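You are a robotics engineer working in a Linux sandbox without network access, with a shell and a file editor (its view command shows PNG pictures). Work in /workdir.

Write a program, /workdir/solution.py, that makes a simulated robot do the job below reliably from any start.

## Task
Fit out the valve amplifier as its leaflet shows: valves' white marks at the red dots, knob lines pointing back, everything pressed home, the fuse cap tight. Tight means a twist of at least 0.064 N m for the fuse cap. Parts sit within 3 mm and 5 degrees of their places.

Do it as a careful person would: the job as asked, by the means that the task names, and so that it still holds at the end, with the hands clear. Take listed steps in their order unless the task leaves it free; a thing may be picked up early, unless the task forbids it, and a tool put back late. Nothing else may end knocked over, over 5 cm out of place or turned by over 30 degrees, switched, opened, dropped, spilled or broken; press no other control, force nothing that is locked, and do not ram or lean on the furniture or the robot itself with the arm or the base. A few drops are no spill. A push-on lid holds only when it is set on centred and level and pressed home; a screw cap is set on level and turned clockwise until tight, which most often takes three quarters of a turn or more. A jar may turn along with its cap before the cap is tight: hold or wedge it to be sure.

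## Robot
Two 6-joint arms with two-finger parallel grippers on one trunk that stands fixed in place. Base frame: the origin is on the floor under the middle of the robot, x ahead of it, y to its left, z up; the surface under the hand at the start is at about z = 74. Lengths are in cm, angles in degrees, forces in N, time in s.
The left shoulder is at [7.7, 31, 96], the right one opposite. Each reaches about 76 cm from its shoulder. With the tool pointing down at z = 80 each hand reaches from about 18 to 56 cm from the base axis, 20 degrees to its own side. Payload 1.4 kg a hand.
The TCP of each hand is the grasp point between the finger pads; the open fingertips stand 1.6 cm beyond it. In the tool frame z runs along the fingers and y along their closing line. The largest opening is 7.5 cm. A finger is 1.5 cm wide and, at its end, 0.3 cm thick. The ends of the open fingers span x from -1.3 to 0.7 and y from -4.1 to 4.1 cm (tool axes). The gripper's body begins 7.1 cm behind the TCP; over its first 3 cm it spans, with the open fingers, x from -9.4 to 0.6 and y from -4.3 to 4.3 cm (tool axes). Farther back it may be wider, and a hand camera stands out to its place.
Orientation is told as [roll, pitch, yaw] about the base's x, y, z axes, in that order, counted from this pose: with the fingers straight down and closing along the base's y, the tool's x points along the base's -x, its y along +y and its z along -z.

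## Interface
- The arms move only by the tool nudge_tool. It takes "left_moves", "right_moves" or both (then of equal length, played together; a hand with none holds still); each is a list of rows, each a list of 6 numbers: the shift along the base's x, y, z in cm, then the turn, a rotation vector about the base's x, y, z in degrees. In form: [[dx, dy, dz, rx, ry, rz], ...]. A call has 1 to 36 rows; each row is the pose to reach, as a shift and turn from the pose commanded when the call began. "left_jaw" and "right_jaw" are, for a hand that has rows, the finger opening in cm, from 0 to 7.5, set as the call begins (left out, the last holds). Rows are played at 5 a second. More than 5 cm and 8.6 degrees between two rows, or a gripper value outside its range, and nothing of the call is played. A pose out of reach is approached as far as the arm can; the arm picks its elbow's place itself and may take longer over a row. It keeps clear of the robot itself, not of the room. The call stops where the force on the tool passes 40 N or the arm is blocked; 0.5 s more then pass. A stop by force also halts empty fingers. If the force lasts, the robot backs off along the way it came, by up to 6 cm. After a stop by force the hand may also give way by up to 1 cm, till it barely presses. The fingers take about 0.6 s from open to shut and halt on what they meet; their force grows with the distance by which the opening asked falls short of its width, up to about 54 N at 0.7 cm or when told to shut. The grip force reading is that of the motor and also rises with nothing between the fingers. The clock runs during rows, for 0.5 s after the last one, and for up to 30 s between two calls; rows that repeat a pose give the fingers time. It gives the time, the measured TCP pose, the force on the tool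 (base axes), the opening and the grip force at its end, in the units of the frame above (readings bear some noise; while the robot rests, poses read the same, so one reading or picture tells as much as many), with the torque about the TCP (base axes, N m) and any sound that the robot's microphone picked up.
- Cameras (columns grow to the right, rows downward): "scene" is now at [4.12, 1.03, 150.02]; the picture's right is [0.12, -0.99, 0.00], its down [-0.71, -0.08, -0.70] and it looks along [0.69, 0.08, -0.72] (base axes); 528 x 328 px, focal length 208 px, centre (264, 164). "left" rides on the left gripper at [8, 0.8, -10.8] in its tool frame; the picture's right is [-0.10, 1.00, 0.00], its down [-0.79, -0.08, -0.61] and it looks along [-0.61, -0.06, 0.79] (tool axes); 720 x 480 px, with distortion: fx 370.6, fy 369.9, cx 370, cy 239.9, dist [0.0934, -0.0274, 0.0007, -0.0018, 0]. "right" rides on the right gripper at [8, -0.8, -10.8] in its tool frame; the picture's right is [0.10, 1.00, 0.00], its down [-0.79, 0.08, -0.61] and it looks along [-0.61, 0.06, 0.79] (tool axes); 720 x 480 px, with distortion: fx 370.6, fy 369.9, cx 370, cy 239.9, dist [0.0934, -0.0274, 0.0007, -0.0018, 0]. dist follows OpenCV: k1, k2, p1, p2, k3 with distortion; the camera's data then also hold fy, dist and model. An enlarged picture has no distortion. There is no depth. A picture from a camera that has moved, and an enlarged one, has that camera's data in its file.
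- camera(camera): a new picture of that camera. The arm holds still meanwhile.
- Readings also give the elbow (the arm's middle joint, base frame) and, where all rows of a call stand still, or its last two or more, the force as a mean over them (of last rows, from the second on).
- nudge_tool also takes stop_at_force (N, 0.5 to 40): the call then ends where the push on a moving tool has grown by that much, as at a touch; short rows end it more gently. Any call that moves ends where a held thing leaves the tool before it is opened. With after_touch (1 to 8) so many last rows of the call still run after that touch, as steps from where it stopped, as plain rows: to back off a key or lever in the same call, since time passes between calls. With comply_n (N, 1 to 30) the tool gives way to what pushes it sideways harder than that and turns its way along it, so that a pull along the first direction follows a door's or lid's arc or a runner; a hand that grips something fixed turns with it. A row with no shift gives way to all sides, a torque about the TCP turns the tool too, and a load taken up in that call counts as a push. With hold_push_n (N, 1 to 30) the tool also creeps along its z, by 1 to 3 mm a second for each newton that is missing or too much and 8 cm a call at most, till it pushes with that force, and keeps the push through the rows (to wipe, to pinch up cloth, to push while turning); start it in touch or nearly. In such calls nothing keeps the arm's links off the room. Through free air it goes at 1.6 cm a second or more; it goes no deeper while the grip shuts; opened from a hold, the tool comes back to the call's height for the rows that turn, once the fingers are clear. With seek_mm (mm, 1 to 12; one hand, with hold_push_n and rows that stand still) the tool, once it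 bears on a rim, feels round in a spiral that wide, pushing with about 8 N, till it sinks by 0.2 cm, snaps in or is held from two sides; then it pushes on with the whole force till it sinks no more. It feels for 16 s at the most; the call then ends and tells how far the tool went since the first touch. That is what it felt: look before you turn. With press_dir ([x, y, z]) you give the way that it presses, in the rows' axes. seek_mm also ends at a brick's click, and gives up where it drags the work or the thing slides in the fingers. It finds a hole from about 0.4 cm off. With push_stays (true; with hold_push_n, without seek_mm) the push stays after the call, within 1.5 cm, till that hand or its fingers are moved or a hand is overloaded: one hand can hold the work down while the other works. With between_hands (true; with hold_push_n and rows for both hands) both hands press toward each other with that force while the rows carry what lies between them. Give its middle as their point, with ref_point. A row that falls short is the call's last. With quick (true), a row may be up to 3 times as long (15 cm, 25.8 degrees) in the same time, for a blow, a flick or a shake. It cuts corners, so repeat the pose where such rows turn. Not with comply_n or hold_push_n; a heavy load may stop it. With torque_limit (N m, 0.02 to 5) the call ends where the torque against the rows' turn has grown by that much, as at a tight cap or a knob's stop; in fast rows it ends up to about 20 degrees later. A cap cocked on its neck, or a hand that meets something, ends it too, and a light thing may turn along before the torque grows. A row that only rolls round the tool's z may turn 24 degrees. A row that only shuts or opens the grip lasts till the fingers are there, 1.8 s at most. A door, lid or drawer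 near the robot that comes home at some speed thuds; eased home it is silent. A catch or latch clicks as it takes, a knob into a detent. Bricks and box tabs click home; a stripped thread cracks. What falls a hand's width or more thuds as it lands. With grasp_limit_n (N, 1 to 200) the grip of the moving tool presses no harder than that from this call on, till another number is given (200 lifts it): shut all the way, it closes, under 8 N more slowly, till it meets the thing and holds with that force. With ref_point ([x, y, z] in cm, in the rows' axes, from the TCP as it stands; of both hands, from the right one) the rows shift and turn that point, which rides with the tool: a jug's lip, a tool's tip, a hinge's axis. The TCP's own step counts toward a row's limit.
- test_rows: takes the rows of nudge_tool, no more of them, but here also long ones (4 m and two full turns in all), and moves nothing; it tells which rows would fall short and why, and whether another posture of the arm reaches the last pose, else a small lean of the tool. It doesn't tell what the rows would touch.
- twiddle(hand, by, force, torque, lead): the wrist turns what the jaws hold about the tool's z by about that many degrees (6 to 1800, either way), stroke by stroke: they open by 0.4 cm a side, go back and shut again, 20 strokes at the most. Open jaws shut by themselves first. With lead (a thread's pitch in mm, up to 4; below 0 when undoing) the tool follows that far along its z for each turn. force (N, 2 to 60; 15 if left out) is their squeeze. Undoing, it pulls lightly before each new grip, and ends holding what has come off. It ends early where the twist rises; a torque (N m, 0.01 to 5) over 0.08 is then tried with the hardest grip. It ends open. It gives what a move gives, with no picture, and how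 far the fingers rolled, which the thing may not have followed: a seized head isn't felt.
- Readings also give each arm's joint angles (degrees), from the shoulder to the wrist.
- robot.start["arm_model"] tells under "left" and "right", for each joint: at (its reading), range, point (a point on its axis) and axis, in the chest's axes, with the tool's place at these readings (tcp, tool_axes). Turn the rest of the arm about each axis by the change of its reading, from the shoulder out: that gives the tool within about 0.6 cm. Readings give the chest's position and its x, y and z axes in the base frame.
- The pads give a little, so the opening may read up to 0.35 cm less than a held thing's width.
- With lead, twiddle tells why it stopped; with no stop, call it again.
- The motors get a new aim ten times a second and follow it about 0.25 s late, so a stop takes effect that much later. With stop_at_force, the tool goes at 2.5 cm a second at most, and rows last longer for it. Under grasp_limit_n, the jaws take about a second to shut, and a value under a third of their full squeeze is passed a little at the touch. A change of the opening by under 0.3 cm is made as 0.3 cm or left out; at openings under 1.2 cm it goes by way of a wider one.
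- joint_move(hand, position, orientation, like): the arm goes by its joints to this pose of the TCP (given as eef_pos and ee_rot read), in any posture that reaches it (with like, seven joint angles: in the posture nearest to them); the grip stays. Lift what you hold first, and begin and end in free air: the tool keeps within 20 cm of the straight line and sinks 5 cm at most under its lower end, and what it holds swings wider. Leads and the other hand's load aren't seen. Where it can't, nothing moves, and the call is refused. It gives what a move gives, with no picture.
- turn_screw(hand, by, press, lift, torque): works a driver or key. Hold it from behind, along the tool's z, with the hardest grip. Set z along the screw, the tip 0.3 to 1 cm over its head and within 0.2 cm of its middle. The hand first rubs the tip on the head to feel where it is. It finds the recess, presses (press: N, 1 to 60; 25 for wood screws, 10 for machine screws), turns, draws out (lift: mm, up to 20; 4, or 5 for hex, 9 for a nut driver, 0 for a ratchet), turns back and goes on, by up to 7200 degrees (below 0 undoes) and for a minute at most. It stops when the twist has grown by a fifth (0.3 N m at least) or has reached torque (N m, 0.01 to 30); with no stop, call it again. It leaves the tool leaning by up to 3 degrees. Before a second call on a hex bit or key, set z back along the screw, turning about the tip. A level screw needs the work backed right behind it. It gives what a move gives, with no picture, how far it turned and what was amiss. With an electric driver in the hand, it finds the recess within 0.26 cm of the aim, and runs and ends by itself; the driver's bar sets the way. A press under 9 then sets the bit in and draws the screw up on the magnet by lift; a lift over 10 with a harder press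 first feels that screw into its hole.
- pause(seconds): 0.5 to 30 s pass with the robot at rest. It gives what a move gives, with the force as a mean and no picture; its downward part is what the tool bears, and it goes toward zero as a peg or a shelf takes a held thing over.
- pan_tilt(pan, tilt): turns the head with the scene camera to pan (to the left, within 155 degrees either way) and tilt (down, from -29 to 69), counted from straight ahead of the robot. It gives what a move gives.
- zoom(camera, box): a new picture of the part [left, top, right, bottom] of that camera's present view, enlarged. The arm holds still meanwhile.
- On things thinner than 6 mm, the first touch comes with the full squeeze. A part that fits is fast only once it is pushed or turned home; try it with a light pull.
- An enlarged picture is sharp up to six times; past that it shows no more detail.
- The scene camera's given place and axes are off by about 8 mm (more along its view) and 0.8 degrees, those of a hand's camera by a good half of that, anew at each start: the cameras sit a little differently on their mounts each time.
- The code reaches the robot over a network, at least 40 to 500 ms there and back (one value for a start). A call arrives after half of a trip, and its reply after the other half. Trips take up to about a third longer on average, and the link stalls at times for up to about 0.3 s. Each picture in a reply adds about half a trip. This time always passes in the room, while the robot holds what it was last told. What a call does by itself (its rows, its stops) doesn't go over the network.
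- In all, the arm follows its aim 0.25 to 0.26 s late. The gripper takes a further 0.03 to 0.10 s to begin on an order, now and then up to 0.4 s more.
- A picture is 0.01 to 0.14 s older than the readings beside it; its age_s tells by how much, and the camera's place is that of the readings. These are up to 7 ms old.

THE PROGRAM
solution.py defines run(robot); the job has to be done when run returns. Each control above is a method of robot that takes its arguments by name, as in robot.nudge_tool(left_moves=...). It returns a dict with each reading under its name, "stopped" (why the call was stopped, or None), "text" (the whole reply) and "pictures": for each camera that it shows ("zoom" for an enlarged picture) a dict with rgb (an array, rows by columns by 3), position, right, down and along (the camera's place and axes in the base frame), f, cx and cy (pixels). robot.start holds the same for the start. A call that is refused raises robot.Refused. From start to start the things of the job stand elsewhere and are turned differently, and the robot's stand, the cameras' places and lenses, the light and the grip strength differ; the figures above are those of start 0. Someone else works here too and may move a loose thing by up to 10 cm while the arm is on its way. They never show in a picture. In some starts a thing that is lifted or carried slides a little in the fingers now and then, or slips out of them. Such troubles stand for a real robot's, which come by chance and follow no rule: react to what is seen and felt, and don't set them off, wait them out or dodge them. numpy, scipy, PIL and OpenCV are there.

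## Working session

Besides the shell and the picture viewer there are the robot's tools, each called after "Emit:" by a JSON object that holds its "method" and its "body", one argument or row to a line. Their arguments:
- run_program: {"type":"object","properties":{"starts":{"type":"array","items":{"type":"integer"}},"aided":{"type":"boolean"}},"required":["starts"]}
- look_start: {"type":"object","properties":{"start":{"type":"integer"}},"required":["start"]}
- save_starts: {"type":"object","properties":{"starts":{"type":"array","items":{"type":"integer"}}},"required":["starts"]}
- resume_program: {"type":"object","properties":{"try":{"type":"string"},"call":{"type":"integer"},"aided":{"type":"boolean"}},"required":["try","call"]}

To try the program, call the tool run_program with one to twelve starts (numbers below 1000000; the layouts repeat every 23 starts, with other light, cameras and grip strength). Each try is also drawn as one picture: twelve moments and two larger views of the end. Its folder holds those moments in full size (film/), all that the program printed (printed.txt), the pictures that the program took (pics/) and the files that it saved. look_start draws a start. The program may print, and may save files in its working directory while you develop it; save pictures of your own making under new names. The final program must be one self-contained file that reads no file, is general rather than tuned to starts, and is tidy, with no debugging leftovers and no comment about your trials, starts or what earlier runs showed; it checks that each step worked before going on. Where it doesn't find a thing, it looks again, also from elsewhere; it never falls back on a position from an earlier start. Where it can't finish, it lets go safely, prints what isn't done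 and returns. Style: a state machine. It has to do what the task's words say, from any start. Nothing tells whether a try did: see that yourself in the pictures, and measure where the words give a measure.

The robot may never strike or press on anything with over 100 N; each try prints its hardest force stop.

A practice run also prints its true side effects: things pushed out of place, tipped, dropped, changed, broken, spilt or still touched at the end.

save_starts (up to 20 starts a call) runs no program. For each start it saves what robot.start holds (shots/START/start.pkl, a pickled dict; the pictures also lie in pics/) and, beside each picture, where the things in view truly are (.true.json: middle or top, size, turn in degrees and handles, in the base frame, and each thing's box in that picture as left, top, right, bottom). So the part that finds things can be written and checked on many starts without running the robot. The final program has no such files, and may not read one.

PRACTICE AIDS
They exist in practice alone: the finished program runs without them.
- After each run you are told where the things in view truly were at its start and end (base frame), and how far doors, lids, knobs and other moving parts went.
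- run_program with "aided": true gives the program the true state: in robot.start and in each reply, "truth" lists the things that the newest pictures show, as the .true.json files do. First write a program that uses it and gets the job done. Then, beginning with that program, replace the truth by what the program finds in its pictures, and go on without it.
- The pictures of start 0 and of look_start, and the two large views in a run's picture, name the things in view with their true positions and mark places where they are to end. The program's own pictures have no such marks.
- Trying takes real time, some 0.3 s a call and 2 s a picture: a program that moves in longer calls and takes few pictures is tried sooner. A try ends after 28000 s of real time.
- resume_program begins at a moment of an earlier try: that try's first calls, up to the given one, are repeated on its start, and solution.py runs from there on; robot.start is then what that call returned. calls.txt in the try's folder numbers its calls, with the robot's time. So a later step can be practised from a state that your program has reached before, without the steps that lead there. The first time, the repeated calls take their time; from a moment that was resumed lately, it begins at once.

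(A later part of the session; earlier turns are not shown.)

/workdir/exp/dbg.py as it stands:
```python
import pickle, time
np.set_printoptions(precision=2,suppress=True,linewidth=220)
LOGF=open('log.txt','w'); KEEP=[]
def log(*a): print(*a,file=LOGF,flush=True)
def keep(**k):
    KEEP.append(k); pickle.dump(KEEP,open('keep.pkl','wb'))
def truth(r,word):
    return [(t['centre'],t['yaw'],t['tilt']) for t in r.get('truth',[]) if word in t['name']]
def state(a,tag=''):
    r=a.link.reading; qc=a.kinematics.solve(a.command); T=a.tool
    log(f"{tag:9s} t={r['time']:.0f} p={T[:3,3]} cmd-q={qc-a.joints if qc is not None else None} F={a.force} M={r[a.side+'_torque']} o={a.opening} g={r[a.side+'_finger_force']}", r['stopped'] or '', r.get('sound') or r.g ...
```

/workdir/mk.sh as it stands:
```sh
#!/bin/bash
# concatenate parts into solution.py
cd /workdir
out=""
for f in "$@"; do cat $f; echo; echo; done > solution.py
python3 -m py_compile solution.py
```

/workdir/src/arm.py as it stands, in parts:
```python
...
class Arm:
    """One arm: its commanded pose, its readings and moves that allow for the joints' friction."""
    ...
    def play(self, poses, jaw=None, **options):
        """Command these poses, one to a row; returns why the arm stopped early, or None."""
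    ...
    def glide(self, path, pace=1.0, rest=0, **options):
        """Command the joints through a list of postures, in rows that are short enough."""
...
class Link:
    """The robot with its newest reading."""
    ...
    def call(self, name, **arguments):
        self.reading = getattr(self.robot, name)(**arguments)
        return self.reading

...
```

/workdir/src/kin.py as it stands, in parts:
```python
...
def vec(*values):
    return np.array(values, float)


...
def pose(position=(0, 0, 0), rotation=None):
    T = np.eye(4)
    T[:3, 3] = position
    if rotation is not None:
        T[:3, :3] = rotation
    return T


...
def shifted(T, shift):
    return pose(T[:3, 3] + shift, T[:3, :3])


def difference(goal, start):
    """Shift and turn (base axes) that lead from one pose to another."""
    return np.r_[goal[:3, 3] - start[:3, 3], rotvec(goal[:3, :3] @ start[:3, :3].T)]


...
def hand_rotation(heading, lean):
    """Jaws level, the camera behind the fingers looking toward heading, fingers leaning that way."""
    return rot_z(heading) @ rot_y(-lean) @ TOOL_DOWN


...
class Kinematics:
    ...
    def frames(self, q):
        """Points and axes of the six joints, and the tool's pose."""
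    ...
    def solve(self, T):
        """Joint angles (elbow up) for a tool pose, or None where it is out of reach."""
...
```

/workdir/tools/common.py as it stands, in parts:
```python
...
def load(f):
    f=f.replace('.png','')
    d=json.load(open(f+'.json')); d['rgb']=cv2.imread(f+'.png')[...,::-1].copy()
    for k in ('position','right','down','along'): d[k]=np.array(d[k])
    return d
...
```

```bash
cd /workdir && ls runs runs/007_start0 runs/005_start0/pics | head -120; cat runs/007_start0/log.txt | tail -90; cat tools/common.py tools/shape.py tools/mont.py exp/base.py
```

```text
runs:
001_start0
004_start0
005_start0
006_start0
007_start0

runs/005_start0/pics:
000_left.json
000_left.png
000_right.json
000_right.png
000_scene.json
000_scene.png
003_right.json
003_right.png
004_zoom.json
004_zoom.png
007_right.json
007_right.png
008_zoom.json
008_zoom.png
012_right.json
012_right.png
013_zoom.json
013_zoom.png
017_right.json
017_right.png
018_zoom.json
018_zoom.png
019_zoom.json
019_zoom.png
020_zoom.json
020_zoom.png
023_right.json
023_right.png
025_right.json
025_right.png
028_right.json
028_right.png
029_zoom.json
029_zoom.png
035_left.json
035_left.png
037_zoom.json
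037_zoom.png
039_left.json
039_left.png
040_zoom.json
040_zoom.png
043_left.json
043_left.png
044_zoom.json
044_zoom.png
048_left.json
048_left.png
049_zoom.json
049_zoom.png
050_zoom.json
050_zoom.png
052_left.json
052_left.png
053_zoom.json
053_zoom.png
057_left.json
057_left.png
058_zoom.json
058_zoom.png

runs/007_start0:
calls.txt
film
film.png
keep.pkl
log.txt
pics
printed.txt
solution.py
sight 0.87 321 [-0.11  0.35 -0.01  0.21  0.    0.27] [-0.21 -0.05 -0.68  0.77  0.94 -2.4 ] 0.74
sight 0.94 208 [ 0.06 -0.29 -0.15 -0.41  0.01 -0.37] [-0.15 -0.55 -0.92  0.37  1.71 -2.43] 0.76
sight 0.88 261 [-0.07  0.38  0.02  0.69 -0.14  0.35] [-0.11 -0.02 -0.74  1.14  0.41 -2.08] 0.91
sight 0.88 335 [ 0.03 -0.13  0.04 -0.49 -0.13 -0.1 ] [-0.25 -0.4  -0.66 -0.14  1.52 -2.55] 0.14
sight 0.91 298 [-0.09  0.09  0.05  0.14  0.1   0.05] [-0.19 -0.12 -0.53 -0.01  0.97 -2.61] 0.14
sight 0.86 104 [ 0.07 -0.23 -0.17 -0.14  0.18 -0.27] [-0.12 -0.54 -1.01  0.65  1.9  -2.26] 0.62
sight 0.94 371 [-0.12  0.23 -0.02  0.27  0.09  0.27] [-0.18 -0.08 -0.76  0.79  0.88 -2.21] 0.91
sight 0.86 336 [ 0.01 -0.    0.05 -0.16 -0.13 -0.1 ] [-0.31 -0.23 -0.71  0.57  1.34 -2.39] 0.14
   step [ 0.07 -0.02  0.17  0.22 -0.17 -0.19] [0.22 0.7  0.65 0.55 0.35 0.4 ] [-0.28 -0.85 -0.65 -0.55 -0.39 -0.3 ]
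   step [-0.07 -0.03  0.09 -0.27  0.1   0.18] [0.22 0.7  0.65 0.55 0.35 0.28] [-0.23 -0.86 -0.65 -0.21 -0.3  -0.3 ]
   step [ 0.1  -0.04  0.1   0.22 -0.17 -0.19] [0.13 0.7  0.65 0.42 0.3  0.28] [-0.23 -0.86 -0.61 -0.21 -0.3  -0.23]
   step [ 0.11  0.08  0.2  -0.   -0.31  0.28] [0.13 0.7  0.41 0.42 0.3  0.09] [-0.19 -0.89 -0.61 -0.14 -0.27 -0.23]
sight 0.86 338 [ 0.01 -0.01 -0.03 -0.05  0.03  0.07] [-0.31 -0.24 -0.73  0.49  1.37 -2.34] 0.14
   step [ 0.15  0.02 -0.05 -0.12 -0.1   0.11] [0.13 0.95 0.41 0.48 0.3  0.09] [-0.2  -0.89 -0.93 -0.14 -0.27 -0.36]
   step [-0.08 -0.09 -0.07  0.05  0.13  0.14] [0.13 0.84 0.41 0.37 0.16 0.09] [-0.2  -0.89 -0.65 -0.14 -0.27 -0.47]
   step [ 0.06  0.02  0.02  0.03 -0.   -0.2 ] [0.13 0.84 0.22 0.37 0.16 0.09] [-0.21 -0.79 -0.65 -0.06 -0.22 -0.34]
   step [ 0.08  0.    0.01  0.01 -0.13  0.05] [0.13 0.89 0.22 0.3  0.17 0.02] [-0.21 -0.79 -0.71 -0.06 -0.22 -0.34]
sight 0.86 336 [ 0.01  0.01  0.04  0.07 -0.01  0.  ] [-0.3  -0.23 -0.7   0.56  1.37 -2.34] 0.12
   step [0.06 0.06 0.08 0.25 0.08 0.02] [ 0.09  0.96  0.22  0.43 -0.01  0.04] [-0.21 -0.79 -0.95 -0.06 -0.22 -0.34]
   step [-0.13  0.    0.05  0.12  0.11  0.08] [ 0.09  0.77  0.22  0.41 -0.01  0.04] [-0.19 -0.79 -0.71 -0.06 -0.34 -0.34]
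   step [ 0.   -0.06  0.04  0.02 -0.07 -0.01] [ 0.09  0.77  0.35  0.41 -0.01  0.04] [-0.19 -0.89 -0.71 -0.06 -0.34 -0.34]
   step [ 0.01  0.15  0.07  0.07 -0.15  0.09] [ 0.09  0.77  0.26  0.41 -0.01  0.04] [-0.09 -0.89 -0.71 -0.1  -0.34 -0.31]
sight 0.87 336 [ 0.03 -0.07 -0.04 -0.06  0.01 -0.12] [-0.27 -0.3  -0.74  0.5   1.37 -2.46] 0.13
   step [-0.11 -0.08 -0.05 -0.14  0.25 -0.08] [ 0.08  0.75  0.32  0.41 -0.01  0.04] [-0.09 -0.89 -0.71  0.06 -0.34 -0.31]
   step [ 0.01  0.04  0.06  0.02  0.   -0.08] [ 0.08  0.75  0.18  0.51 -0.01  0.12] [-0.09 -0.89 -0.71  0.06 -0.34 -0.31]
   step [-0.03 -0.01  0.02  0.03  0.    0.02] [ 0.08  0.69  0.18  0.49 -0.01  0.12] [-0.09 -0.89 -0.64  0.06 -0.34 -0.31]
sight 0.86 337 [ 0.1  -0.11  0.07 -0.   -0.12 -0.11] [-0.17 -0.41 -0.67  0.51  1.25 -2.57] 0.14
   step [-0.09 -0.   -0.2  -0.23  0.19  0.14] [ 0.14  0.69  0.24  0.49 -0.01  0.05] [-0.09 -0.76 -0.64  0.07 -0.3  -0.31]
   step [ 0.2   0.19  0.19  0.25 -0.56  0.14] [0.2  0.67 0.06 0.49 0.02 0.05] [-0.09 -0.76 -0.64  0.07 -0.3  -0.36]
   step [-0.08 -0.14 -0.24 -0.03  0.21 -0.07] [ 0.12  0.67  0.06  0.49 -0.05  0.05] [-0.09 -0.76 -0.24 -0.17 -0.3  -0.36]
   step [-0.14 -0.01 -0.18 -0.16  0.24 -0.02] [ 0.12  0.67  0.23  0.49 -0.05  0.05] [-0.03 -0.76 -0.24 -0.19 -0.26 -0.36]
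sight 0.87 335 [-0.05  0.09 -0.02  0.06  0.07  0.12] [-0.23 -0.32 -0.7   0.57  1.34 -2.44] 0.12
   step [ 0.01 -0.13 -0.06 -0.03  0.05 -0.1 ] [ 0.12  0.63  0.39  0.49 -0.06  0.05] [-0.12 -0.76 -0.24 -0.26 -0.26 -0.36]
   step [ 0.03 -0.09  0.1   0.02 -0.03 -0.1 ] [ 0.12  0.63  0.4   0.49 -0.06  0.05] [-0.2  -0.86 -0.24 -0.21 -0.26 -0.36]
   step [ 0.22  0.11  0.11  0.27 -0.58 -0.04] [ 0.12  0.63  0.4   0.08 -0.06  0.05] [-0.19 -0.91 -0.24 -0.21 -0.26 -0.36]
   step [ 0.04 -0.01 -0.    0.02 -0.03 -0.1 ] [ 0.12  0.63  0.4   0.08 -0.03  0.05] [-0.19 -0.88 -0.24 -0.23 -0.26 -0.36]
sight 0.86 334 [-0.05  0.06 -0.06  0.01  0.09  0.05] [-0.29 -0.26 -0.76  0.57  1.42 -2.4 ] 0.12
   step [ 0.05 -0.11  0.16  0.01 -0.13 -0.15] [0.12 0.63 0.43 0.08 0.01 0.05] [-0.19 -1.04 -0.24 -0.18 -0.26 -0.36]
   step [ 0.12  0.06  0.13  0.06 -0.21 -0.15] [0.12 0.63 0.2  0.13 0.1  0.05] [-0.18 -1.   -0.24 -0.18 -0.26 -0.36]
   step [ 0.06 -0.12  0.01 -0.05 -0.04 -0.05] [ 0.12  0.6   0.2   0.11  0.12 -0.02] [-0.18 -1.   -0.2  -0.18 -0.26 -0.36]
   step [-0.08 -0.05 -0.22 -0.03  0.09 -0.1 ] [ 0.12  0.6   0.55  0.11  0.12 -0.02] [-0.18 -1.01 -0.2  -0.18 -0.26 -0.29]
sight 0.85 338 [-0.01  0.01  0.    0.03  0.02  0.02] [-0.29 -0.25 -0.76  0.61  1.45 -2.38] 0.13
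   step [ 0.04 -0.03  0.21 -0.02 -0.15  0.14] [ 0.12  0.48  0.44  0.11  0.13 -0.15] [-0.2  -1.01 -0.2  -0.03 -0.26 -0.29]
   step [-0.07 -0.12 -0.07 -0.24  0.19  0.04] [ 0.12  0.48  0.44  0.25  0.13 -0.15] [-0.2  -1.   -0.14 -0.03 -0.26 -0.38]
   step [0.05 0.   0.15 0.2  0.   0.06] [ 0.12  0.48  0.31  0.36 -0.03 -0.15] [-0.27 -1.   -0.14 -0.03 -0.26 -0.43]
   step [-0.03 -0.04 -0.26 -0.03 -0.15 -0.26] [ 0.12  0.48  0.31 -0.19 -0.03 -0.15] [-0.25 -1.04  0.33 -0.03 -0.11 -0.28]
sight 0.84 337 [ 0.02  0.02  0.02 -0.01 -0.08  0.03] [-0.27 -0.23 -0.74  0.59  1.37 -2.35] 0.13
   step [ 0.02 -0.09 -0.08  0.08  0.11 -0.41] [ 0.03  0.49  0.41 -0.19 -0.03  0.06] [-0.25 -1.04  0.33 -0.11 -0.11 -0.28]
   step [-0.03  0.03 -0.06 -0.07  0.02 -0.19] [ 0.03  0.49  0.44 -0.19 -0.03  0.22] [-0.19 -1.04  0.33 -0.14 -0.11 -0.28]
   step [ 0.2   0.04  0.25  0.2  -0.4  -0.09] [-0.02  0.42  0.23 -0.19 -0.    0.23] [-0.19 -1.04  0.33 -0.17 -0.11 -0.28]
   step [ 0.03  0.12  0.12  0.09 -0.23  0.01] [-0.02  0.42  0.23 -0.19  0.06  0.23] [-0.1  -1.11  0.28 -0.23 -0.11 -0.28]
sight 0.84 343 [-0.02  0.01 -0.01 -0.02  0.04  0.03] [-0.3  -0.22 -0.75  0.57  1.39 -2.33] 0.13
   step [-0.23 -0.23 -0.42 -0.49  0.52  0.24] [-0.06  0.51  0.64 -0.19  0.07 -0.01] [-0.1  -1.11  0.28 -0.24 -0.11 -0.28]
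   step [ 0.14 -0.05  0.18  0.19 -0.22 -0.37] [-0.06  0.42  0.55 -0.19  0.07 -0.01] [-0.19 -1.11  0.28 -0.24 -0.11 -0.11]
   step [ 0.09  0.15  0.14  0.11 -0.27 -0.02] [-0.06  0.42  0.55 -0.19  0.13  0.07] [-0.11 -1.1   0.07 -0.24 -0.11 -0.11]
   step [-0.03  0.01  0.07 -0.03  0.11 -0.07] [-0.05  0.42  0.55 -0.19  0.14  0.14] [-0.11 -1.1  -0.09 -0.24 -0.11 -0.11]
sight 0.83 344 [ 0.03 -0.04 -0.01  0.01  0.02 -0.05] [-0.27 -0.28 -0.76  0.59  1.42 -2.37] 0.12
push      t=97 p=[37.93 -8.04 75.91] cmd-q=[ 0.15  0.56  0.05 -0.35 -0.07 -0.  ] F=[-0.43 -0.16  1.24] M=[-0.04, 0.01, -0.01] o=0.0 g=41.5  
push      t=98 p=[37.95 -7.98 75.51] cmd-q=[ 0.1   0.49  0.17 -0.4  -0.04  0.04] F=[-0.83 -0.31  1.44] M=[-0.03, 0.01, 0.0] o=0.0 g=41.2  
push      t=100 p=[38.   -7.99 75.32] cmd-q=[ 0.15  0.82  0.3  -0.87 -0.07 -0.  ] F=[-2.02 -1.57  5.23] M=[-0.01, 0.03, -0.02] o=0.0 g=41.6  
push      t=101 p=[38.   -7.99 75.29] cmd-q=[ 0.15  1.52  0.37 -1.63 -0.07 -0.  ] F=[-3.16 -1.94  7.87] M=[-0.04, 0.08, -0.03] o=0.0 g=41.2  
push      t=103 p=[38.   -7.97 75.24] cmd-q=[ 0.12  2.17  0.45 -2.37 -0.08 -0.02] F=[-3.79 -2.95 11.84] M=[-0.05, 0.09, -0.02] o=0.0 g=41.4  
push      t=104 p=[38.   -7.98 75.21] cmd-q=[ 0.14  2.89  0.48 -3.11 -0.07 -0.01] F=[-6.   -3.86 15.92] M=[-0.06, 0.12, 0.02] o=0.0 g=41.1  
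push      t=106 p=[37.97 -7.94 75.2 ] cmd-q=[ 0.07  3.65  0.5  -3.9  -0.06  0.02] F=[-7.5  -5.53 19.29] M=[-0.05, 0.15, -0.03] o=0.0 g=41.4  
push      t=107 p=[37.99 -7.97 75.17] cmd-q=[ 0.11  4.38  0.51 -4.64 -0.09 -0.03] F=[-9.77 -6.41 23.38] M=[-0.05, 0.13, -0.05] o=0.0 g=41.7  
push      t=109 p=[37.96 -7.93 75.15] cmd-q=[ 0.04  5.14  0.5  -5.39 -0.07 -0.  ] F=[-10.78  -7.44  26.31] M=[-0.05, 0.18, 0.01] o=0.0 g=41.4  
time: 108.6
left_eef_pos: [27.2, 44.85, 98.84]
left_ee_rot: [0.6, 0.0, 0.2]
left_wrist_force: [-1.1, 0.3, -0.1]
left_mean force: [-0.27, 0.08, -0.08]
left_torque: [0.0, -0.02, 0.02]
left_opening: 7.49
left_finger_force: 0.1
left_joint angles: [-29.8, 4.9, 0.0, 97.6, 77.3, 90.5, -29.6]
left_elbow: [9.7, 32.1, 122.29]
right_eef_pos: [38.37, -7.55, 75.68]
right_ee_rot: [-1.5, -30.6, 33.2]
right_wrist_force: [-12.3, -7.9, 26.4]
right_mean force: [-10.78, -7.44, 26.31]
right_torque: [-0.05, 0.18, 0.01]
right_opening: 0.0
right_finger_force: 41.4
right_joint angles: [35.7, 31.0, 0.0, 125.2, -6.8, 92.8, 2.1]
right_elbow: [18.7, -20.9, 118.6]
right joints allow a turn about the tool's z of: [120.0, -120.0]
chest position: [-0.03, -0.02, 96.0]
chest axes: [[1.0, 0.0, 0.0006], [0.0, 1.0, 0.0001], [-0.0006, -0.0001, 1.0]]
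head pan, tilt: [6.7, 45.9]
up        t=112 p=[37.57 -8.21 78.9 ] cmd-q=[ 0.07 -0.4  -0.53  0.39 -0.03 -0.  ] F=[-0.76 -0.58 -1.69] M=[-0.01, -0.04, -0.01] o=0.0 g=41.7  
import sys,json,glob,pickle,os
sys.path.insert(0,'/workdir/src')
from kin import *
np.set_printoptions(precision=3,suppress=True,linewidth=200)
def load(f):
    f=f.replace('.png','')
    d=json.load(open(f+'.json')); d['rgb']=cv2.imread(f+'.png')[...,::-1].copy()
    for k in ('position','right','down','along'): d[k]=np.array(d[k])
    return d
def campose(p):
    R=np.array([p['right'],p['down'],p['along']]).T
    u,_,vt=np.linalg.svd(R); return pose(p['position'],u@vt)
def proj(p,T,P):
    c=apply(inverse(T),P); x,y=c[...,0]/c[...,2],c[...,1]/c[...,2]
    if p.get('dist') is not None:
        k1,k2,p1,p2,k3=p['dist']; r=x*x+y*y; g=1+k1*r+k2*r*r+k3*r**3
        x,y=x*g+2*p1*x*y+p2*(r+2*x*x), y*g+p1*(r+2*y*y)+2*p2*x*y
    return np.stack([p['cx']+p['f']*x-0.5,p['cy']+p.get('fy',p['f'])*y-0.5],-1)
def ray(p,T,uv):
    K=np.array([[p['f'],0,p['cx']-.5],[0,p.get('fy',p['f']),p['cy']-.5],[0,0,1]])
    n=cv2.undistortPoints(np.array(uv,float).reshape(-1,1,2),K,np.array(p.get('dist') or [0]*5,float)).reshape(-1,2)
    return unit(np.c_[n,np.ones(len(n))])@T[:3,:3].T
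def onplane(p,T,uv,z):
    d=ray(p,T,uv); return T[:3,3]+d*((z-T[2,3])/d[:,2:3])
def ortho(p,T,z,x0,x1,y0,y1,s):
    X,Y=np.meshgrid(np.arange(x1,x0,-1/s),np.arange(y1,y0,-1/s),indexing='ij')
    uv=proj(p,T,np.stack([X,Y,X*0+z],-1)).astype(np.float32)
    return cv2.remap(p['rgb'],uv[...,0],uv[...,1],cv2.INTER_CUBIC)
def show(name,im): cv2.imwrite('/workdir/view/'+name+'.png',np.ascontiguousarray(im[...,::-1]) if im.ndim==3 else im)
def blobs(p):
    im=p['rgb'].astype(np.float32); g=cv2.GaussianBlur(im.mean(2),(0,0),0.6)
    k=int(p['f']/14)|1
    bg=cv2.morphologyEx(g,cv2.MORPH_CLOSE,cv2.getStructuringElement(2,(k,k)))
    dark=1-g/bg
    n,lab,st,cen=cv2.connectedComponentsWithStats(((dark>0.3)&(bg>90)).astype(np.uint8))
    out=[]
    for i in range(1,n):
        x,y,w,h,a=st[i]
        if a<3 or x<2 or y<2 or x+w>g.shape[1]-2 or y+h>g.shape[0]-2: continue
        sl=np.s_[y-2:y+h+2,x-2:x+w+2]
        m=cv2.dilate((lab[sl]==i).astype(np.uint8),np.ones((3,3)))>0
        W=np.clip(dark[sl],0,0.5)*m; yy,xx=np.mgrid[sl]
        c=np.array([(W*xx).sum(),(W*yy).sum()])/W.sum()
        col=im[lab==i].mean(0)
        out.append((c[0],c[1],a,col[0]>1.7*col[1],a/(w*h)))
    return np.array(out)
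import sys; sys.path.insert(0,'/workdir/tools')
from common import *
exec(open('/workdir/src/vision.py').read())
def draw(view,T,marks,crop=None,scale=1,gamma=0.7,size=None):
    uv=view.project(apply(T,marks.points))
    im=(255*(view.rgb/255)**gamma).astype(np.uint8)
    x0=y0=0
    if crop is not None and len(uv):
        lo=np.maximum(uv.min(0)-crop,0).astype(int); hi=(uv.max(0)+crop).astype(int); x0,y0=lo
        im=im[y0:hi[1],x0:hi[0]]
    if im.size==0: return np.zeros((10,10,3),np.uint8)
    if size: scale=min(size[0]/im.shape[1],size[1]/im.shape[0])
    im=cv2.resize(im,None,fx=scale,fy=scale,interpolation=cv2.INTER_CUBIC)
    for (u,v),s in zip(uv,marks.spot):
        cv2.circle(im,(int(((u-x0+.5)*scale-.5)*16),int(((v-y0+.5)*scale-.5)*16)),14,(0,255,0) if s==0 else (255,0,255),-1,cv2.LINE_AA,4)
    return im
def tile(ims,cols):
    h=max(i.shape[0] for i in ims); w=max(i.shape[1] for i in ims); rows=(len(ims)+cols-1)//cols
    M=np.zeros((rows*h,cols*w,3),np.uint8)
    for k,i in enumerate(ims): M[k//cols*h:k//cols*h+i.shape[0],k%cols*w:k%cols*w+i.shape[1]]=i
    return M
def shape_fit(obs,fn,g0,sig,reaches=(.3,.2,.1,.06,.04,.03,.03),free_pose=None,ties=None):
    """obs: list of (view,T object-in-camera); fn(g,eye,frozen)->Marks. Shape parameters g; optionally each pose free with sigma."""
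    g0=np.array(g0,float); g=g0.copy(); Ts=[T for _,T in obs]; T0=list(Ts); n=len(g)
    for reach in reaches:
        H=np.zeros((n+6*len(obs),)*2); b=np.zeros(len(H)); H[:n,:n]=np.diag(1/np.array(sig,float)**2); b[:n]=-H[:n,:n]@(g-g0); stats=[]
        for k,(v,_) in enumerate(obs):
            T=Ts[k]; eye=inverse(T)[:3,3]; sl=np.s_[n+6*k:n+6*k+6]
            s=np.array(free_pose if free_pose is not None else [1e-5]*6); H[sl,sl]+=np.diag(1/s**2); b[sl]-=own_step(T,T0[k])/s**2
            m,vis=fn(g,eye,T,k)
            vis=vis&v.contains(v.project(apply(T,m.points)))
            if vis.sum()<3: stats.append(0); continue
            mm=m[vis]; found,nrm,w=find_edges(v,T,mm,reach)
            px,slopes=pixel_slopes(v,T,mm.points); miss=((found-px)*nrm).sum(1)
            J=np.zeros((len(mm),len(H))); J[:,sl]=np.einsum('nk,nkp->np',nrm,slopes)
            for i in range(n):
                gg=g.copy(); gg[i]+=1e-4; m2,_=fn(gg,eye,T,None)
                if len(m2)==len(m): J[:,i]=((v.project(apply(T,m2.points[vis]))-px)*nrm).sum(1)/1e-4
            noise=np.maximum(.35*reach*v.focal[0]/apply(T,mm.points)[:,2],.6); w=w/(1+(miss/noise)**2)**2/noise**2
            H+=J.T@(J*w[:,None]); b+=J.T@(w*miss); stats.append(round(float((np.abs(miss)<1.5*noise).mean()),2))
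        d=np.linalg.solve(H,b); g+=d[:n]; Ts=[nudged(T,d[n+6*k:n+6*k+6]) for k,T in enumerate(Ts)]
    return g,np.sqrt(np.diag(np.linalg.inv(H)))[:n],Ts,stats
import sys, cv2, numpy as np
# usage: mont.py out cols scale files...
out, cols, scale = sys.argv[1], int(sys.argv[2]), float(sys.argv[3])
ims=[]
for f in sys.argv[4:]:
    im=cv2.imread(f); im=cv2.resize(im,None,fx=scale,fy=scale,interpolation=cv2.INTER_CUBIC if scale>1 else cv2.INTER_AREA)
    cv2.putText(im,'/'.join(f.split('/')[-3:])[-34:].replace('/pics',''),(3,12),0,0.4,(0,255,255),1)
    ims.append(im)
h=max(i.shape[0] for i in ims); w=max(i.shape[1] for i in ims)
rows=(len(ims)+cols-1)//cols
M=np.zeros((rows*h,cols*w,3),np.uint8)
for k,i in enumerate(ims):
    M[k//cols*h:k//cols*h+i.shape[0],k%cols*w:k%cols*w+i.shape[1]]=i
cv2.imwrite(out,M)
import pickle, time
np.set_printoptions(precision=2,suppress=True,linewidth=200)
def read_pose(r,h):
    return pose(r[h+'_eef_pos'],Rotation.from_euler('xyz',r[h+'_ee_rot'],degrees=True).as_matrix()@TOOL_DOWN)
LOG=[]
class XArm:
    def __init__(s,robot,h):
        s.robot=robot; s.h=h; s.r=robot.start
        m=robot.start.get('arm_model') or pickle.load(open('/workdir/shots/0/start.pkl','rb'))['arm_model']
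        s.k=Kinematics(m[h],np.array([0,0,96.]))
        s.cmd=read_pose(s.r,h)
    @property
    def T(s): return read_pose(s.r,s.h)
    @property
    def q(s): return np.array(s.r[s.h+'_joint angles'])[[0,1,3,4,5,6]]
    def note(s,r,tag=''):
        s.r=r
        d=difference(s.T,s.cmd)
        qc=s.k.solve(s.cmd); qm=s.k.solve(s.T)
        LOG.append(dict(tag=tag,h=s.h,cmd=s.cmd.copy(),r={k:v for k,v in r.items() if k!='pictures'}))
        print(f"{tag:8s} t={r['time']:.1f} {s.h[0]} p={s.T[:3,3]} err={d} dq={(qm-qc) if qc is not None and qm is not None else None} F={r[s.h+'_wrist_force']} M={r[s.h+'_torque']} o={r[s.h+'_opening']} g={r[s.h+'_finger_force']}", r['stopped'] or '', list(r['pictures']))
        return r
    def go(s,T,jaw=None,step=3.0,hold=0,tag='go',**kw):
        d=difference(T,s.cmd)
        n=max(1,int(np.ceil(max(np.linalg.norm(d[:3])/step,np.linalg.norm(d[3:])/7.0))))
        rows=[list(map(float,d*(i+1)/n)) for i in range(n)]+[list(map(float,d))]*hold
        a={s.h+'_moves':rows}
        if jaw is not None: a[s.h+'_jaw']=jaw
        r=s.robot.nudge_tool(**a,**kw)
        s.cmd=T.copy()
        return s.note(r,tag)
    def by(s,*d,**kw):
        return s.go(stepped(s.cmd,np.array(list(d)+[0]*(6-len(d)),float)),**kw)
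def save():
    pickle.dump(LOG,open('log.pkl','wb'))
def project(p,P):
    d=np.asarray(P,float)-p['position']
    x,y,z=d@p['right'],d@p['down'],d@p['along']
    return np.stack([p['cx']+p['f']*x/z,p['cy']+p.get('fy',p['f'])*y/z],-1),z
def zoom_at(robot,name,p,P,half):
    (u,v),z=project(p,P); h=half*p['f']/z
    H,W=p['rgb'].shape[:2]; w=h*W/H
    u=np.clip(u,w,W-w); v=np.clip(v,h,H-h)
    return robot.zoom(camera=name,box=[float(u-w),float(v-h),float(u+w),float(v+h)])['pictures']['zoom']
def view_pose(P,heading,lean,dist,up=12):
    R=hand_rotation(heading,lean)
    d=R@(rot_y(up)@np.array([-0.61,0,0.79]))
    cam=np.asarray(P,float)-d*dist
    return pose(cam-R@np.array([8,0,-10.8]),R)
```

View /workdir/start0/pics/000_scene.png

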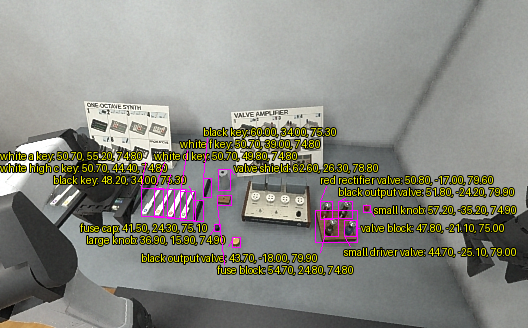

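```bash
cd /workdir && P=runs/005_start0/pics; python3 tools/mont.py view/m1.png 2 1 $P/003_right.png $P/004_zoom.png $P/007_right.png $P/008_zoom.png; python3 tools/mont.py view/m2.png 3 0.7 $P/013_zoom.png $P/037_zoom.png $P/040_zoom.png $P/044_zoom.png $P/058_zoom.png $P/019_zoom.png $P/020_zoom.png $P/029_zoom.png $P/053_zoom.png
```

```text
(no output)
```

View /workdir/view/m1.png

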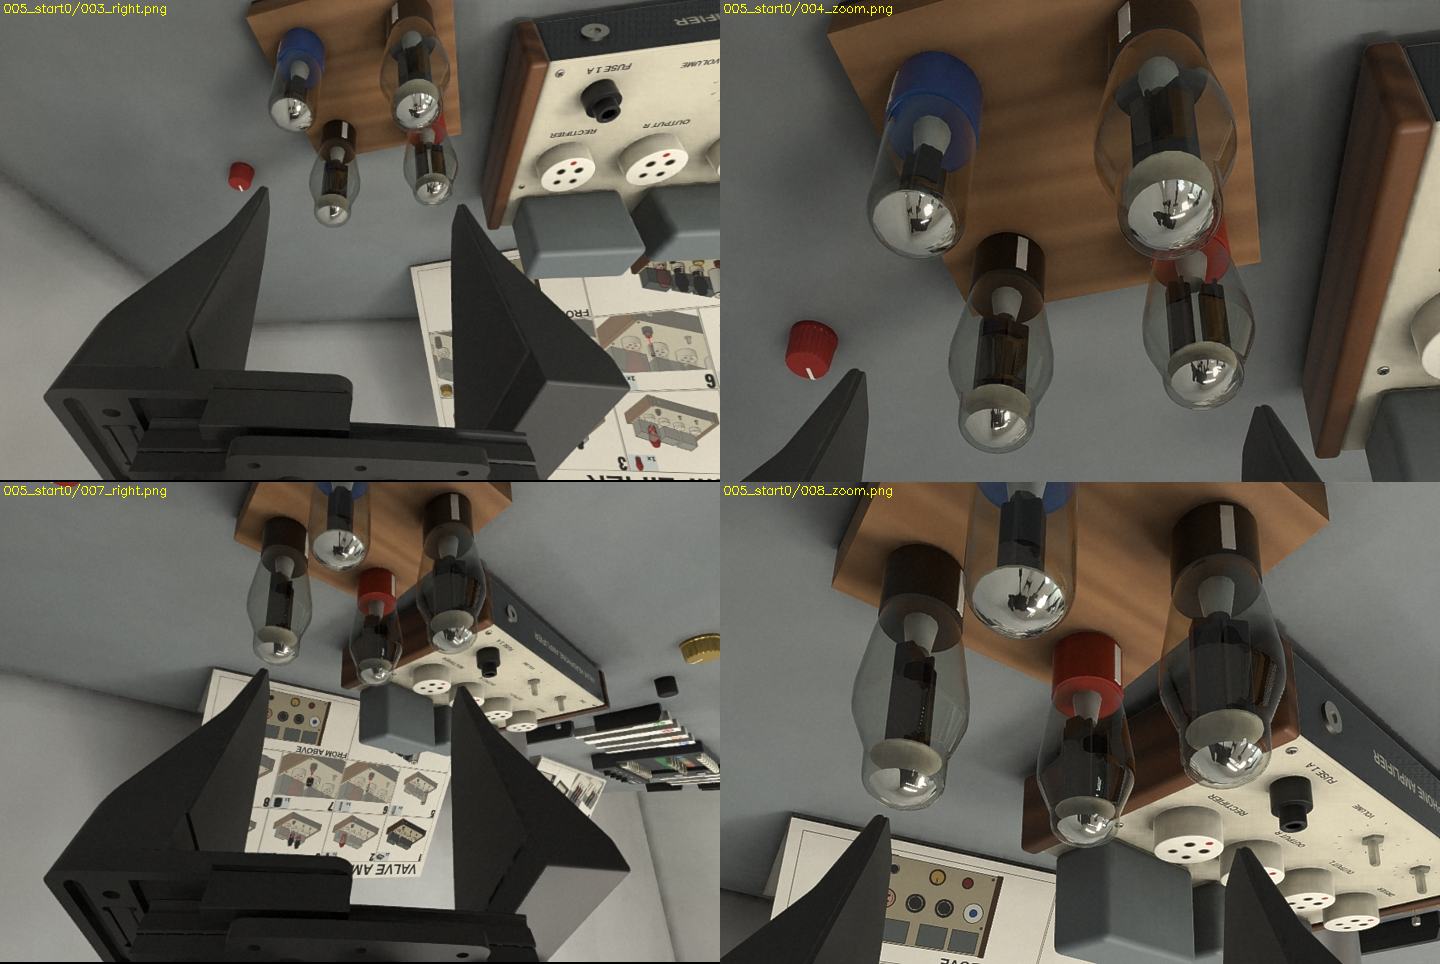

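View /workdir/view/m2.png

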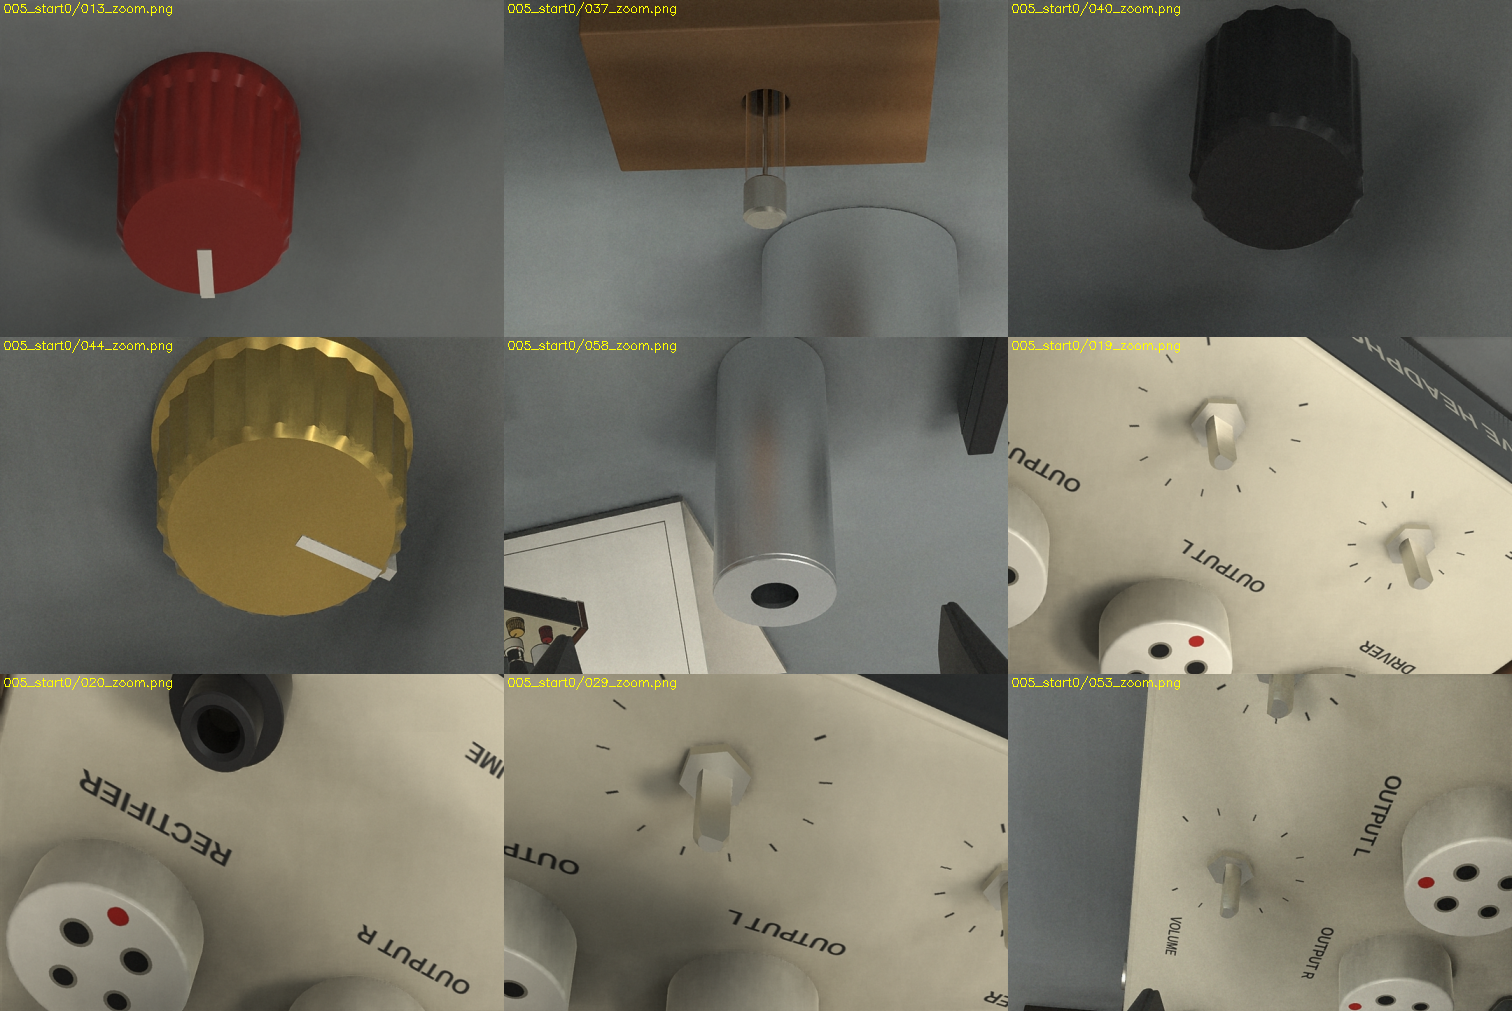

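```bash
cd /workdir && cat > exp/e5.py <<'EOF'
def run(robot):
    link=Link(robot); R=Arm(link,'right'); K=R.kinematics
    FK=lambda q:K.frames(q)[2]
    R.glide([K.solve(pose((38,-20,97),hand_rotation(20,15)))])
    q0=K.solve(pose((49,-5,90),hand_rotation(30,25)))
    R.glide([q0],rest=1)
    def rec(kind,qc):
        keep(kind=kind,qc=qc.copy(),q=R.joints,qr=np.delete(vec(*link.reading['right_joint angles']),2),T=R.read,F=R.force)
    sc=vec(.04,.1,.1,.1,.06,.06)
    q=q0.copy()
    for s in [1]*24+[-1]*36+[1]*24:
        q=q+s*sc; R.play([FK(q)]); rec('ramp',q)
    for k in range(6):
        for s in (1,-1):
            q=q0+s*sc*25; R.play([FK(q)]*2); rec('rep',q)
    rng=np.random.default_rng(0)
    for rows in (1,2):
      for k in range(8):
        q=q0+rng.uniform(-1,1,6)
        amp=np.linspace(1.5,0.5,18 if rows==1 else 12)*(1.4 if rows==1 else 1)
        P=[]
        for i,a in enumerate(amp): P+=[FK(q+(-1)**i*a*R.FRICTION*vec(1,1,-1,-1,1,1))]*rows
        R.play(P+[FK(q)]*2); rec('dither%d'%rows,q); log(rows,R.joints-q,difference(R.read,FK(q)),link.reading['time'],link.reading['stopped'])
EOF
./mk.sh src/{kin,vision,model,arm,see}.py exp/dbg.py exp/e5.py
```

```text
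(no output)
```

Emit:
{"method": "run_program", "body": {
  "starts": [0],
  "aided": true
}}

```text
start 0: the program crashed; ended at 97 s after 88 calls; force stops 0; side effects: none; picture: runs/008_start0/film.png
truly, at the start (base frame, cm): small driver valve middle [44.7, -25.1, 79.0], turned -37.0 degrees; black output valve middle [43.7, -18.0, 79.9], turned -52.0 degrees; black output valve middle [51.8, -24.2, 79.9], turned -122.0 degrees; red rectifier valve middle [50.8, -17.0, 79.6], turned -102.0 degrees; valve shield middle [62.6, 26.3, 78.8], turned -112.0 degrees; fuse cap middle [41.5, 24.3, 75.1], turned -111.0 degrees; large knob middle [36.9, 15.9, 74.9], turned -51.0 degrees; small knob middle [57.2, -35.2, 74.9], turned -96.0 degrees; black key middle [48.2, 34.0, 75.3], turned -89.0 degrees; white high c key middle [50.7, 44.4, 74.8], turned -91.0 degrees; white d key middle [50.7, 49.8, 74.8], turned -92.0 degrees; white f key middle [50.7, 39.0, 74.8], turned -91.0 degrees; white a key middle [50.7, 55.2, 74.8], turned -92.0 degrees; black key middle [60.0, 34.0, 75.3], turned -88.0 degrees; fuse block middle [54.7, 24.8, 74.8], turned -90.0 degrees; valve block middle [47.8, -21.1, 75.0], turned -82.0 degrees
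truly, at the end (base frame, cm): glass fuse middle [54.7, 24.8, 76.0], turned -90.0 degrees; small driver valve middle [44.7, -25.1, 79.0], turned -37.0 degrees; black output valve middle [43.7, -18.0, 79.9], turned -52.0 degrees; black output valve middle [51.8, -24.2, 79.9], turned -122.0 degrees; red rectifier valve middle [50.8, -17.0, 79.6], turned -102.0 degrees; valve shield middle [62.6, 26.3, 78.8], turned -112.0 degrees; fuse cap middle [41.5, 24.3, 75.1], turned -111.0 degrees; large knob middle [36.9, 15.9, 74.9], turned -51.0 degrees; valve amplifier middle [54.0, 2.0, 79.7], turned -90.0 degrees; valve block middle [47.8, -21.1, 75.0], turned -82.0 degrees; black key middle [48.2, 34.0, 75.3], turned -89.0 degrees; white high c key middle [50.7, 44.4, 74.8], turned -91.0 degrees; white d key middle [50.7, 49.8, 74.8], turned -92.0 degrees; white f key middle [50.7, 39.0, 74.8], turned -91.0 degrees; fuse block middle [54.7, 24.8, 74.8], turned -90.0 degrees; white a key middle [50.7, 55.2, 74.8], turned -92.0 degrees
Traceback (most recent call last):
  File "solution.py", line 794, in run
    q=q0+s*sc*25; R.play([FK(q)]*2); rec('rep',q)
                  ~~~~~~^^^^^^^^^^^
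  File "solution.py", line 644, in play
    stopped = self.link.call("nudge_tool", **arguments, **options)["stopped"]
              ~~~~~~~~~~~~~~^^^^^^^^^^^^^^^^^^^^^^^^^^^^^^^^^^^^^^
  File "solution.py", line 711, in call
    self.reading = getattr(self.robot, name)(**arguments)
                   ~~~~~~~~~~~~~~~~~~~~~~~~~^^^^^^^^^^^^^
Refused: row 1 steps farther than a row can; nothing moved
```

```bash
cd /workdir && cat > tools/plot5.py <<'EOF'
import pickle,sys,numpy as np,cv2
np.set_printoptions(precision=2,suppress=True,linewidth=200)
K=pickle.load(open(sys.argv[1]+'/keep.pkl','rb'))
r=[k for k in K if k['kind']=='ramp']
qc=np.array([k['qc'] for k in r]); q=np.array([k['q'] for k in r])
im=np.full((700,1200,3),255,np.uint8)
for j in range(6):
    x0,y0=j%3*400,j//3*350
    lo,hi=qc[:,j].min(),qc[:,j].max()
    f=lambda v:(v-lo)/(hi-lo)
    for i in range(len(r)):
        cv2.circle(im,(int(x0+10+380*i/len(r)),int(y0+330-300*f(qc[i,j]))),1,(0,0,0),-1)
        cv2.circle(im,(int(x0+10+380*i/len(r)),int(y0+330-300*f(q[i,j]))),2,(0,0,255),-1)
    cv2.putText(im,'q%d range %.2f'%(j+1,hi-lo),(x0+10,y0+20),0,.5,(0,0,0))
cv2.imwrite('view/p.png',im)
EOF
python3 tools/plot5.py runs/008_start0
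```

```text
(no output)
```

View /workdir/view/p.png

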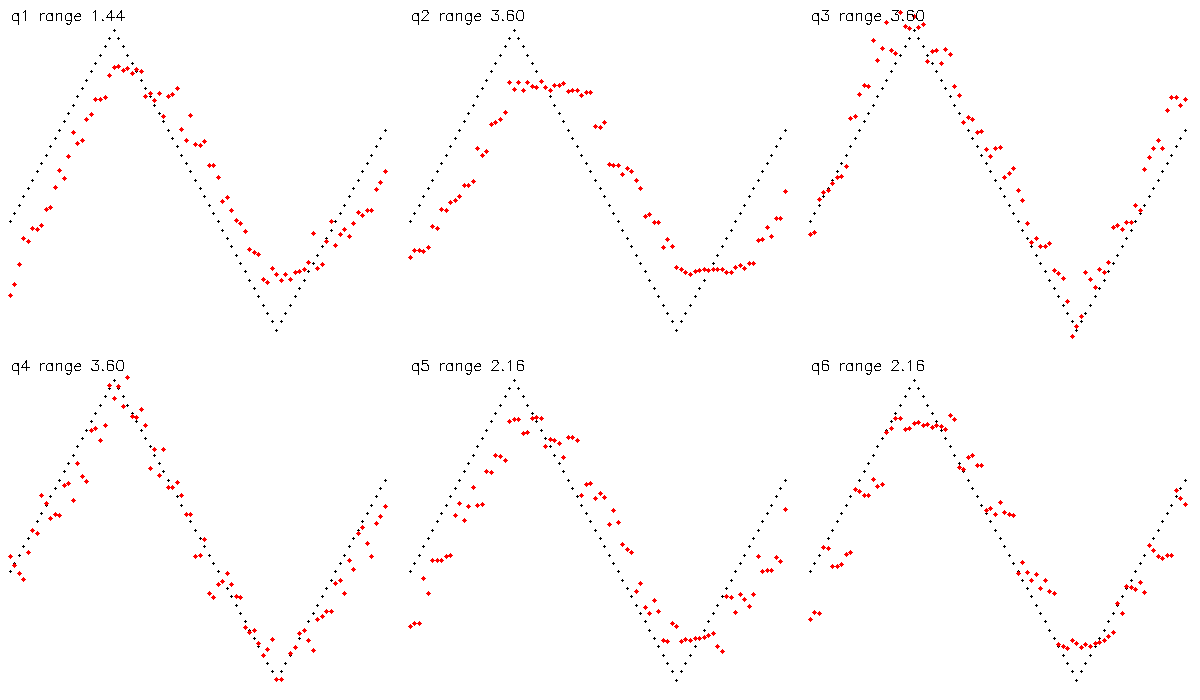

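```bash
cd /workdir && cat > exp/e5.py <<'EOF'
def run(robot):
    link=Link(robot); R=Arm(link,'right'); K=R.kinematics
    FK=lambda q:K.frames(q)[2]
    R.glide([K.solve(pose((38,-20,97),hand_rotation(20,15)))])
    q0=K.solve(pose((49,-5,90),hand_rotation(30,25)))
    R.glide([q0],rest=1); T0=R.command
    def rec(kind):
        qc=K.solve(R.command)
        keep(kind=kind,qc=qc,q=R.joints,T=R.read,C=R.command,F=R.force); log(kind,difference(R.read,T0),difference(R.read,R.command),qc-R.joints,round(link.reading['time'],1))
    for k in range(6): R.play([R.command]); rec('still1')
    for k in range(3): link.call('pause',seconds=1); rec('pause')
    for k in range(8): R.play([shifted(R.command,(0,0,.001*(-1)**k))]); rec('tiny')
    for k in range(12): R.play([shifted(R.command,(0,0,-.1))]); rec('z1')
    for k in range(12): R.play([shifted(R.command,(0,0,-.1))]*4); rec('z4')
    for k in range(8): R.play([shifted(R.command,(0,0,-.1))],stop_at_force=30); rec('zsf')
    for k in range(5):
        R.play([shifted(T0,(0,0,2))]); R.play([shifted(T0,(0,0,z)) for z in (1.5,1,.5,0)]); rec('rep')
    rng=np.random.default_rng(0)
    for rows in (1,2):
      for k in range(5):
        q=q0+rng.uniform(-1,1,6)
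        amp=np.linspace(1.5,0.5,18 if rows==1 else 12)*(1.4 if rows==1 else 1)
        P=[]
        for i,a in enumerate(amp): P+=[FK(q+(-1)**i*a*R.FRICTION*vec(1,1,-1,-1,1,1))]*rows
        R.play(P+[FK(q)]*2); rec('dither%d'%rows)
EOF
./mk.sh src/{kin,vision,model,arm,see}.py exp/dbg.py exp/e5.py
```

```text
(no output)
```

Emit:
{"method": "run_program", "body": {
  "starts": [0],
  "aided": true
}}

```text
start 0: the program crashed; ended at 68 s after 52 calls; force stops 0; side effects: none; picture: runs/009_start0/film.png
truly, at the start (base frame, cm): small driver valve middle [44.7, -25.1, 79.0], turned -37.0 degrees; black output valve middle [43.7, -18.0, 79.9], turned -52.0 degrees; black output valve middle [51.8, -24.2, 79.9], turned -122.0 degrees; red rectifier valve middle [50.8, -17.0, 79.6], turned -102.0 degrees; valve shield middle [62.6, 26.3, 78.8], turned -112.0 degrees; fuse cap middle [41.5, 24.3, 75.1], turned -111.0 degrees; large knob middle [36.9, 15.9, 74.9], turned -51.0 degrees; small knob middle [57.2, -35.2, 74.9], turned -96.0 degrees; black key middle [48.2, 34.0, 75.3], turned -89.0 degrees; white high c key middle [50.7, 44.4, 74.8], turned -91.0 degrees; white d key middle [50.7, 49.8, 74.8], turned -92.0 degrees; white f key middle [50.7, 39.0, 74.8], turned -91.0 degrees; white a key middle [50.7, 55.2, 74.8], turned -92.0 degrees; black key middle [60.0, 34.0, 75.3], turned -88.0 degrees; fuse block middle [54.7, 24.8, 74.8], turned -90.0 degrees; valve block middle [47.8, -21.1, 75.0], turned -82.0 degrees
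truly, at the end (base frame, cm): glass fuse middle [54.7, 24.8, 76.0], turned -90.0 degrees; small driver valve middle [44.7, -25.1, 79.0], turned -37.0 degrees; black output valve middle [43.7, -18.0, 79.9], turned -52.0 degrees; black output valve middle [51.8, -24.2, 79.9], turned -122.0 degrees; red rectifier valve middle [50.8, -17.0, 79.6], turned -102.0 degrees; valve shield middle [62.6, 26.3, 78.8], turned -112.0 degrees; fuse cap middle [41.5, 24.3, 75.1], turned -111.0 degrees; large knob middle [36.9, 15.9, 74.9], turned -51.0 degrees; valve amplifier middle [54.0, 2.0, 79.7], turned -90.0 degrees; valve block middle [47.8, -21.1, 75.0], turned -82.0 degrees; fuse block middle [54.7, 24.8, 74.8], turned -90.0 degrees; black key middle [48.2, 34.0, 75.3], turned -89.0 degrees; white high c key middle [50.7, 44.4, 74.8], turned -91.0 degrees; white d key middle [50.7, 49.8, 74.8], turned -92.0 degrees; white f key middle [50.7, 39.0, 74.8], turned -91.0 degrees; white a key middle [50.7, 55.2, 74.8], turned -92.0 degrees
Traceback (most recent call last):
  File "solution.py", line 796, in run
    R.play([shifted(T0,(0,0,2))]); R.play([shifted(T0,(0,0,z)) for z in (1.5,1,.5,0)]); rec('rep')
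    ~~~~~~^^^^^^^^^^^^^^^^^^^^^^^
  File "solution.py", line 644, in play
    stopped = self.link.call("nudge_tool", **arguments, **options)["stopped"]
              ~~~~~~~~~~~~~~^^^^^^^^^^^^^^^^^^^^^^^^^^^^^^^^^^^^^^
  File "solution.py", line 711, in call
    self.reading = getattr(self.robot, name)(**arguments)
                   ~~~~~~~~~~~~~~~~~~~~~~~~~^^^^^^^^^^^^^
Refused: row 1 steps farther than a row can; nothing moved
```

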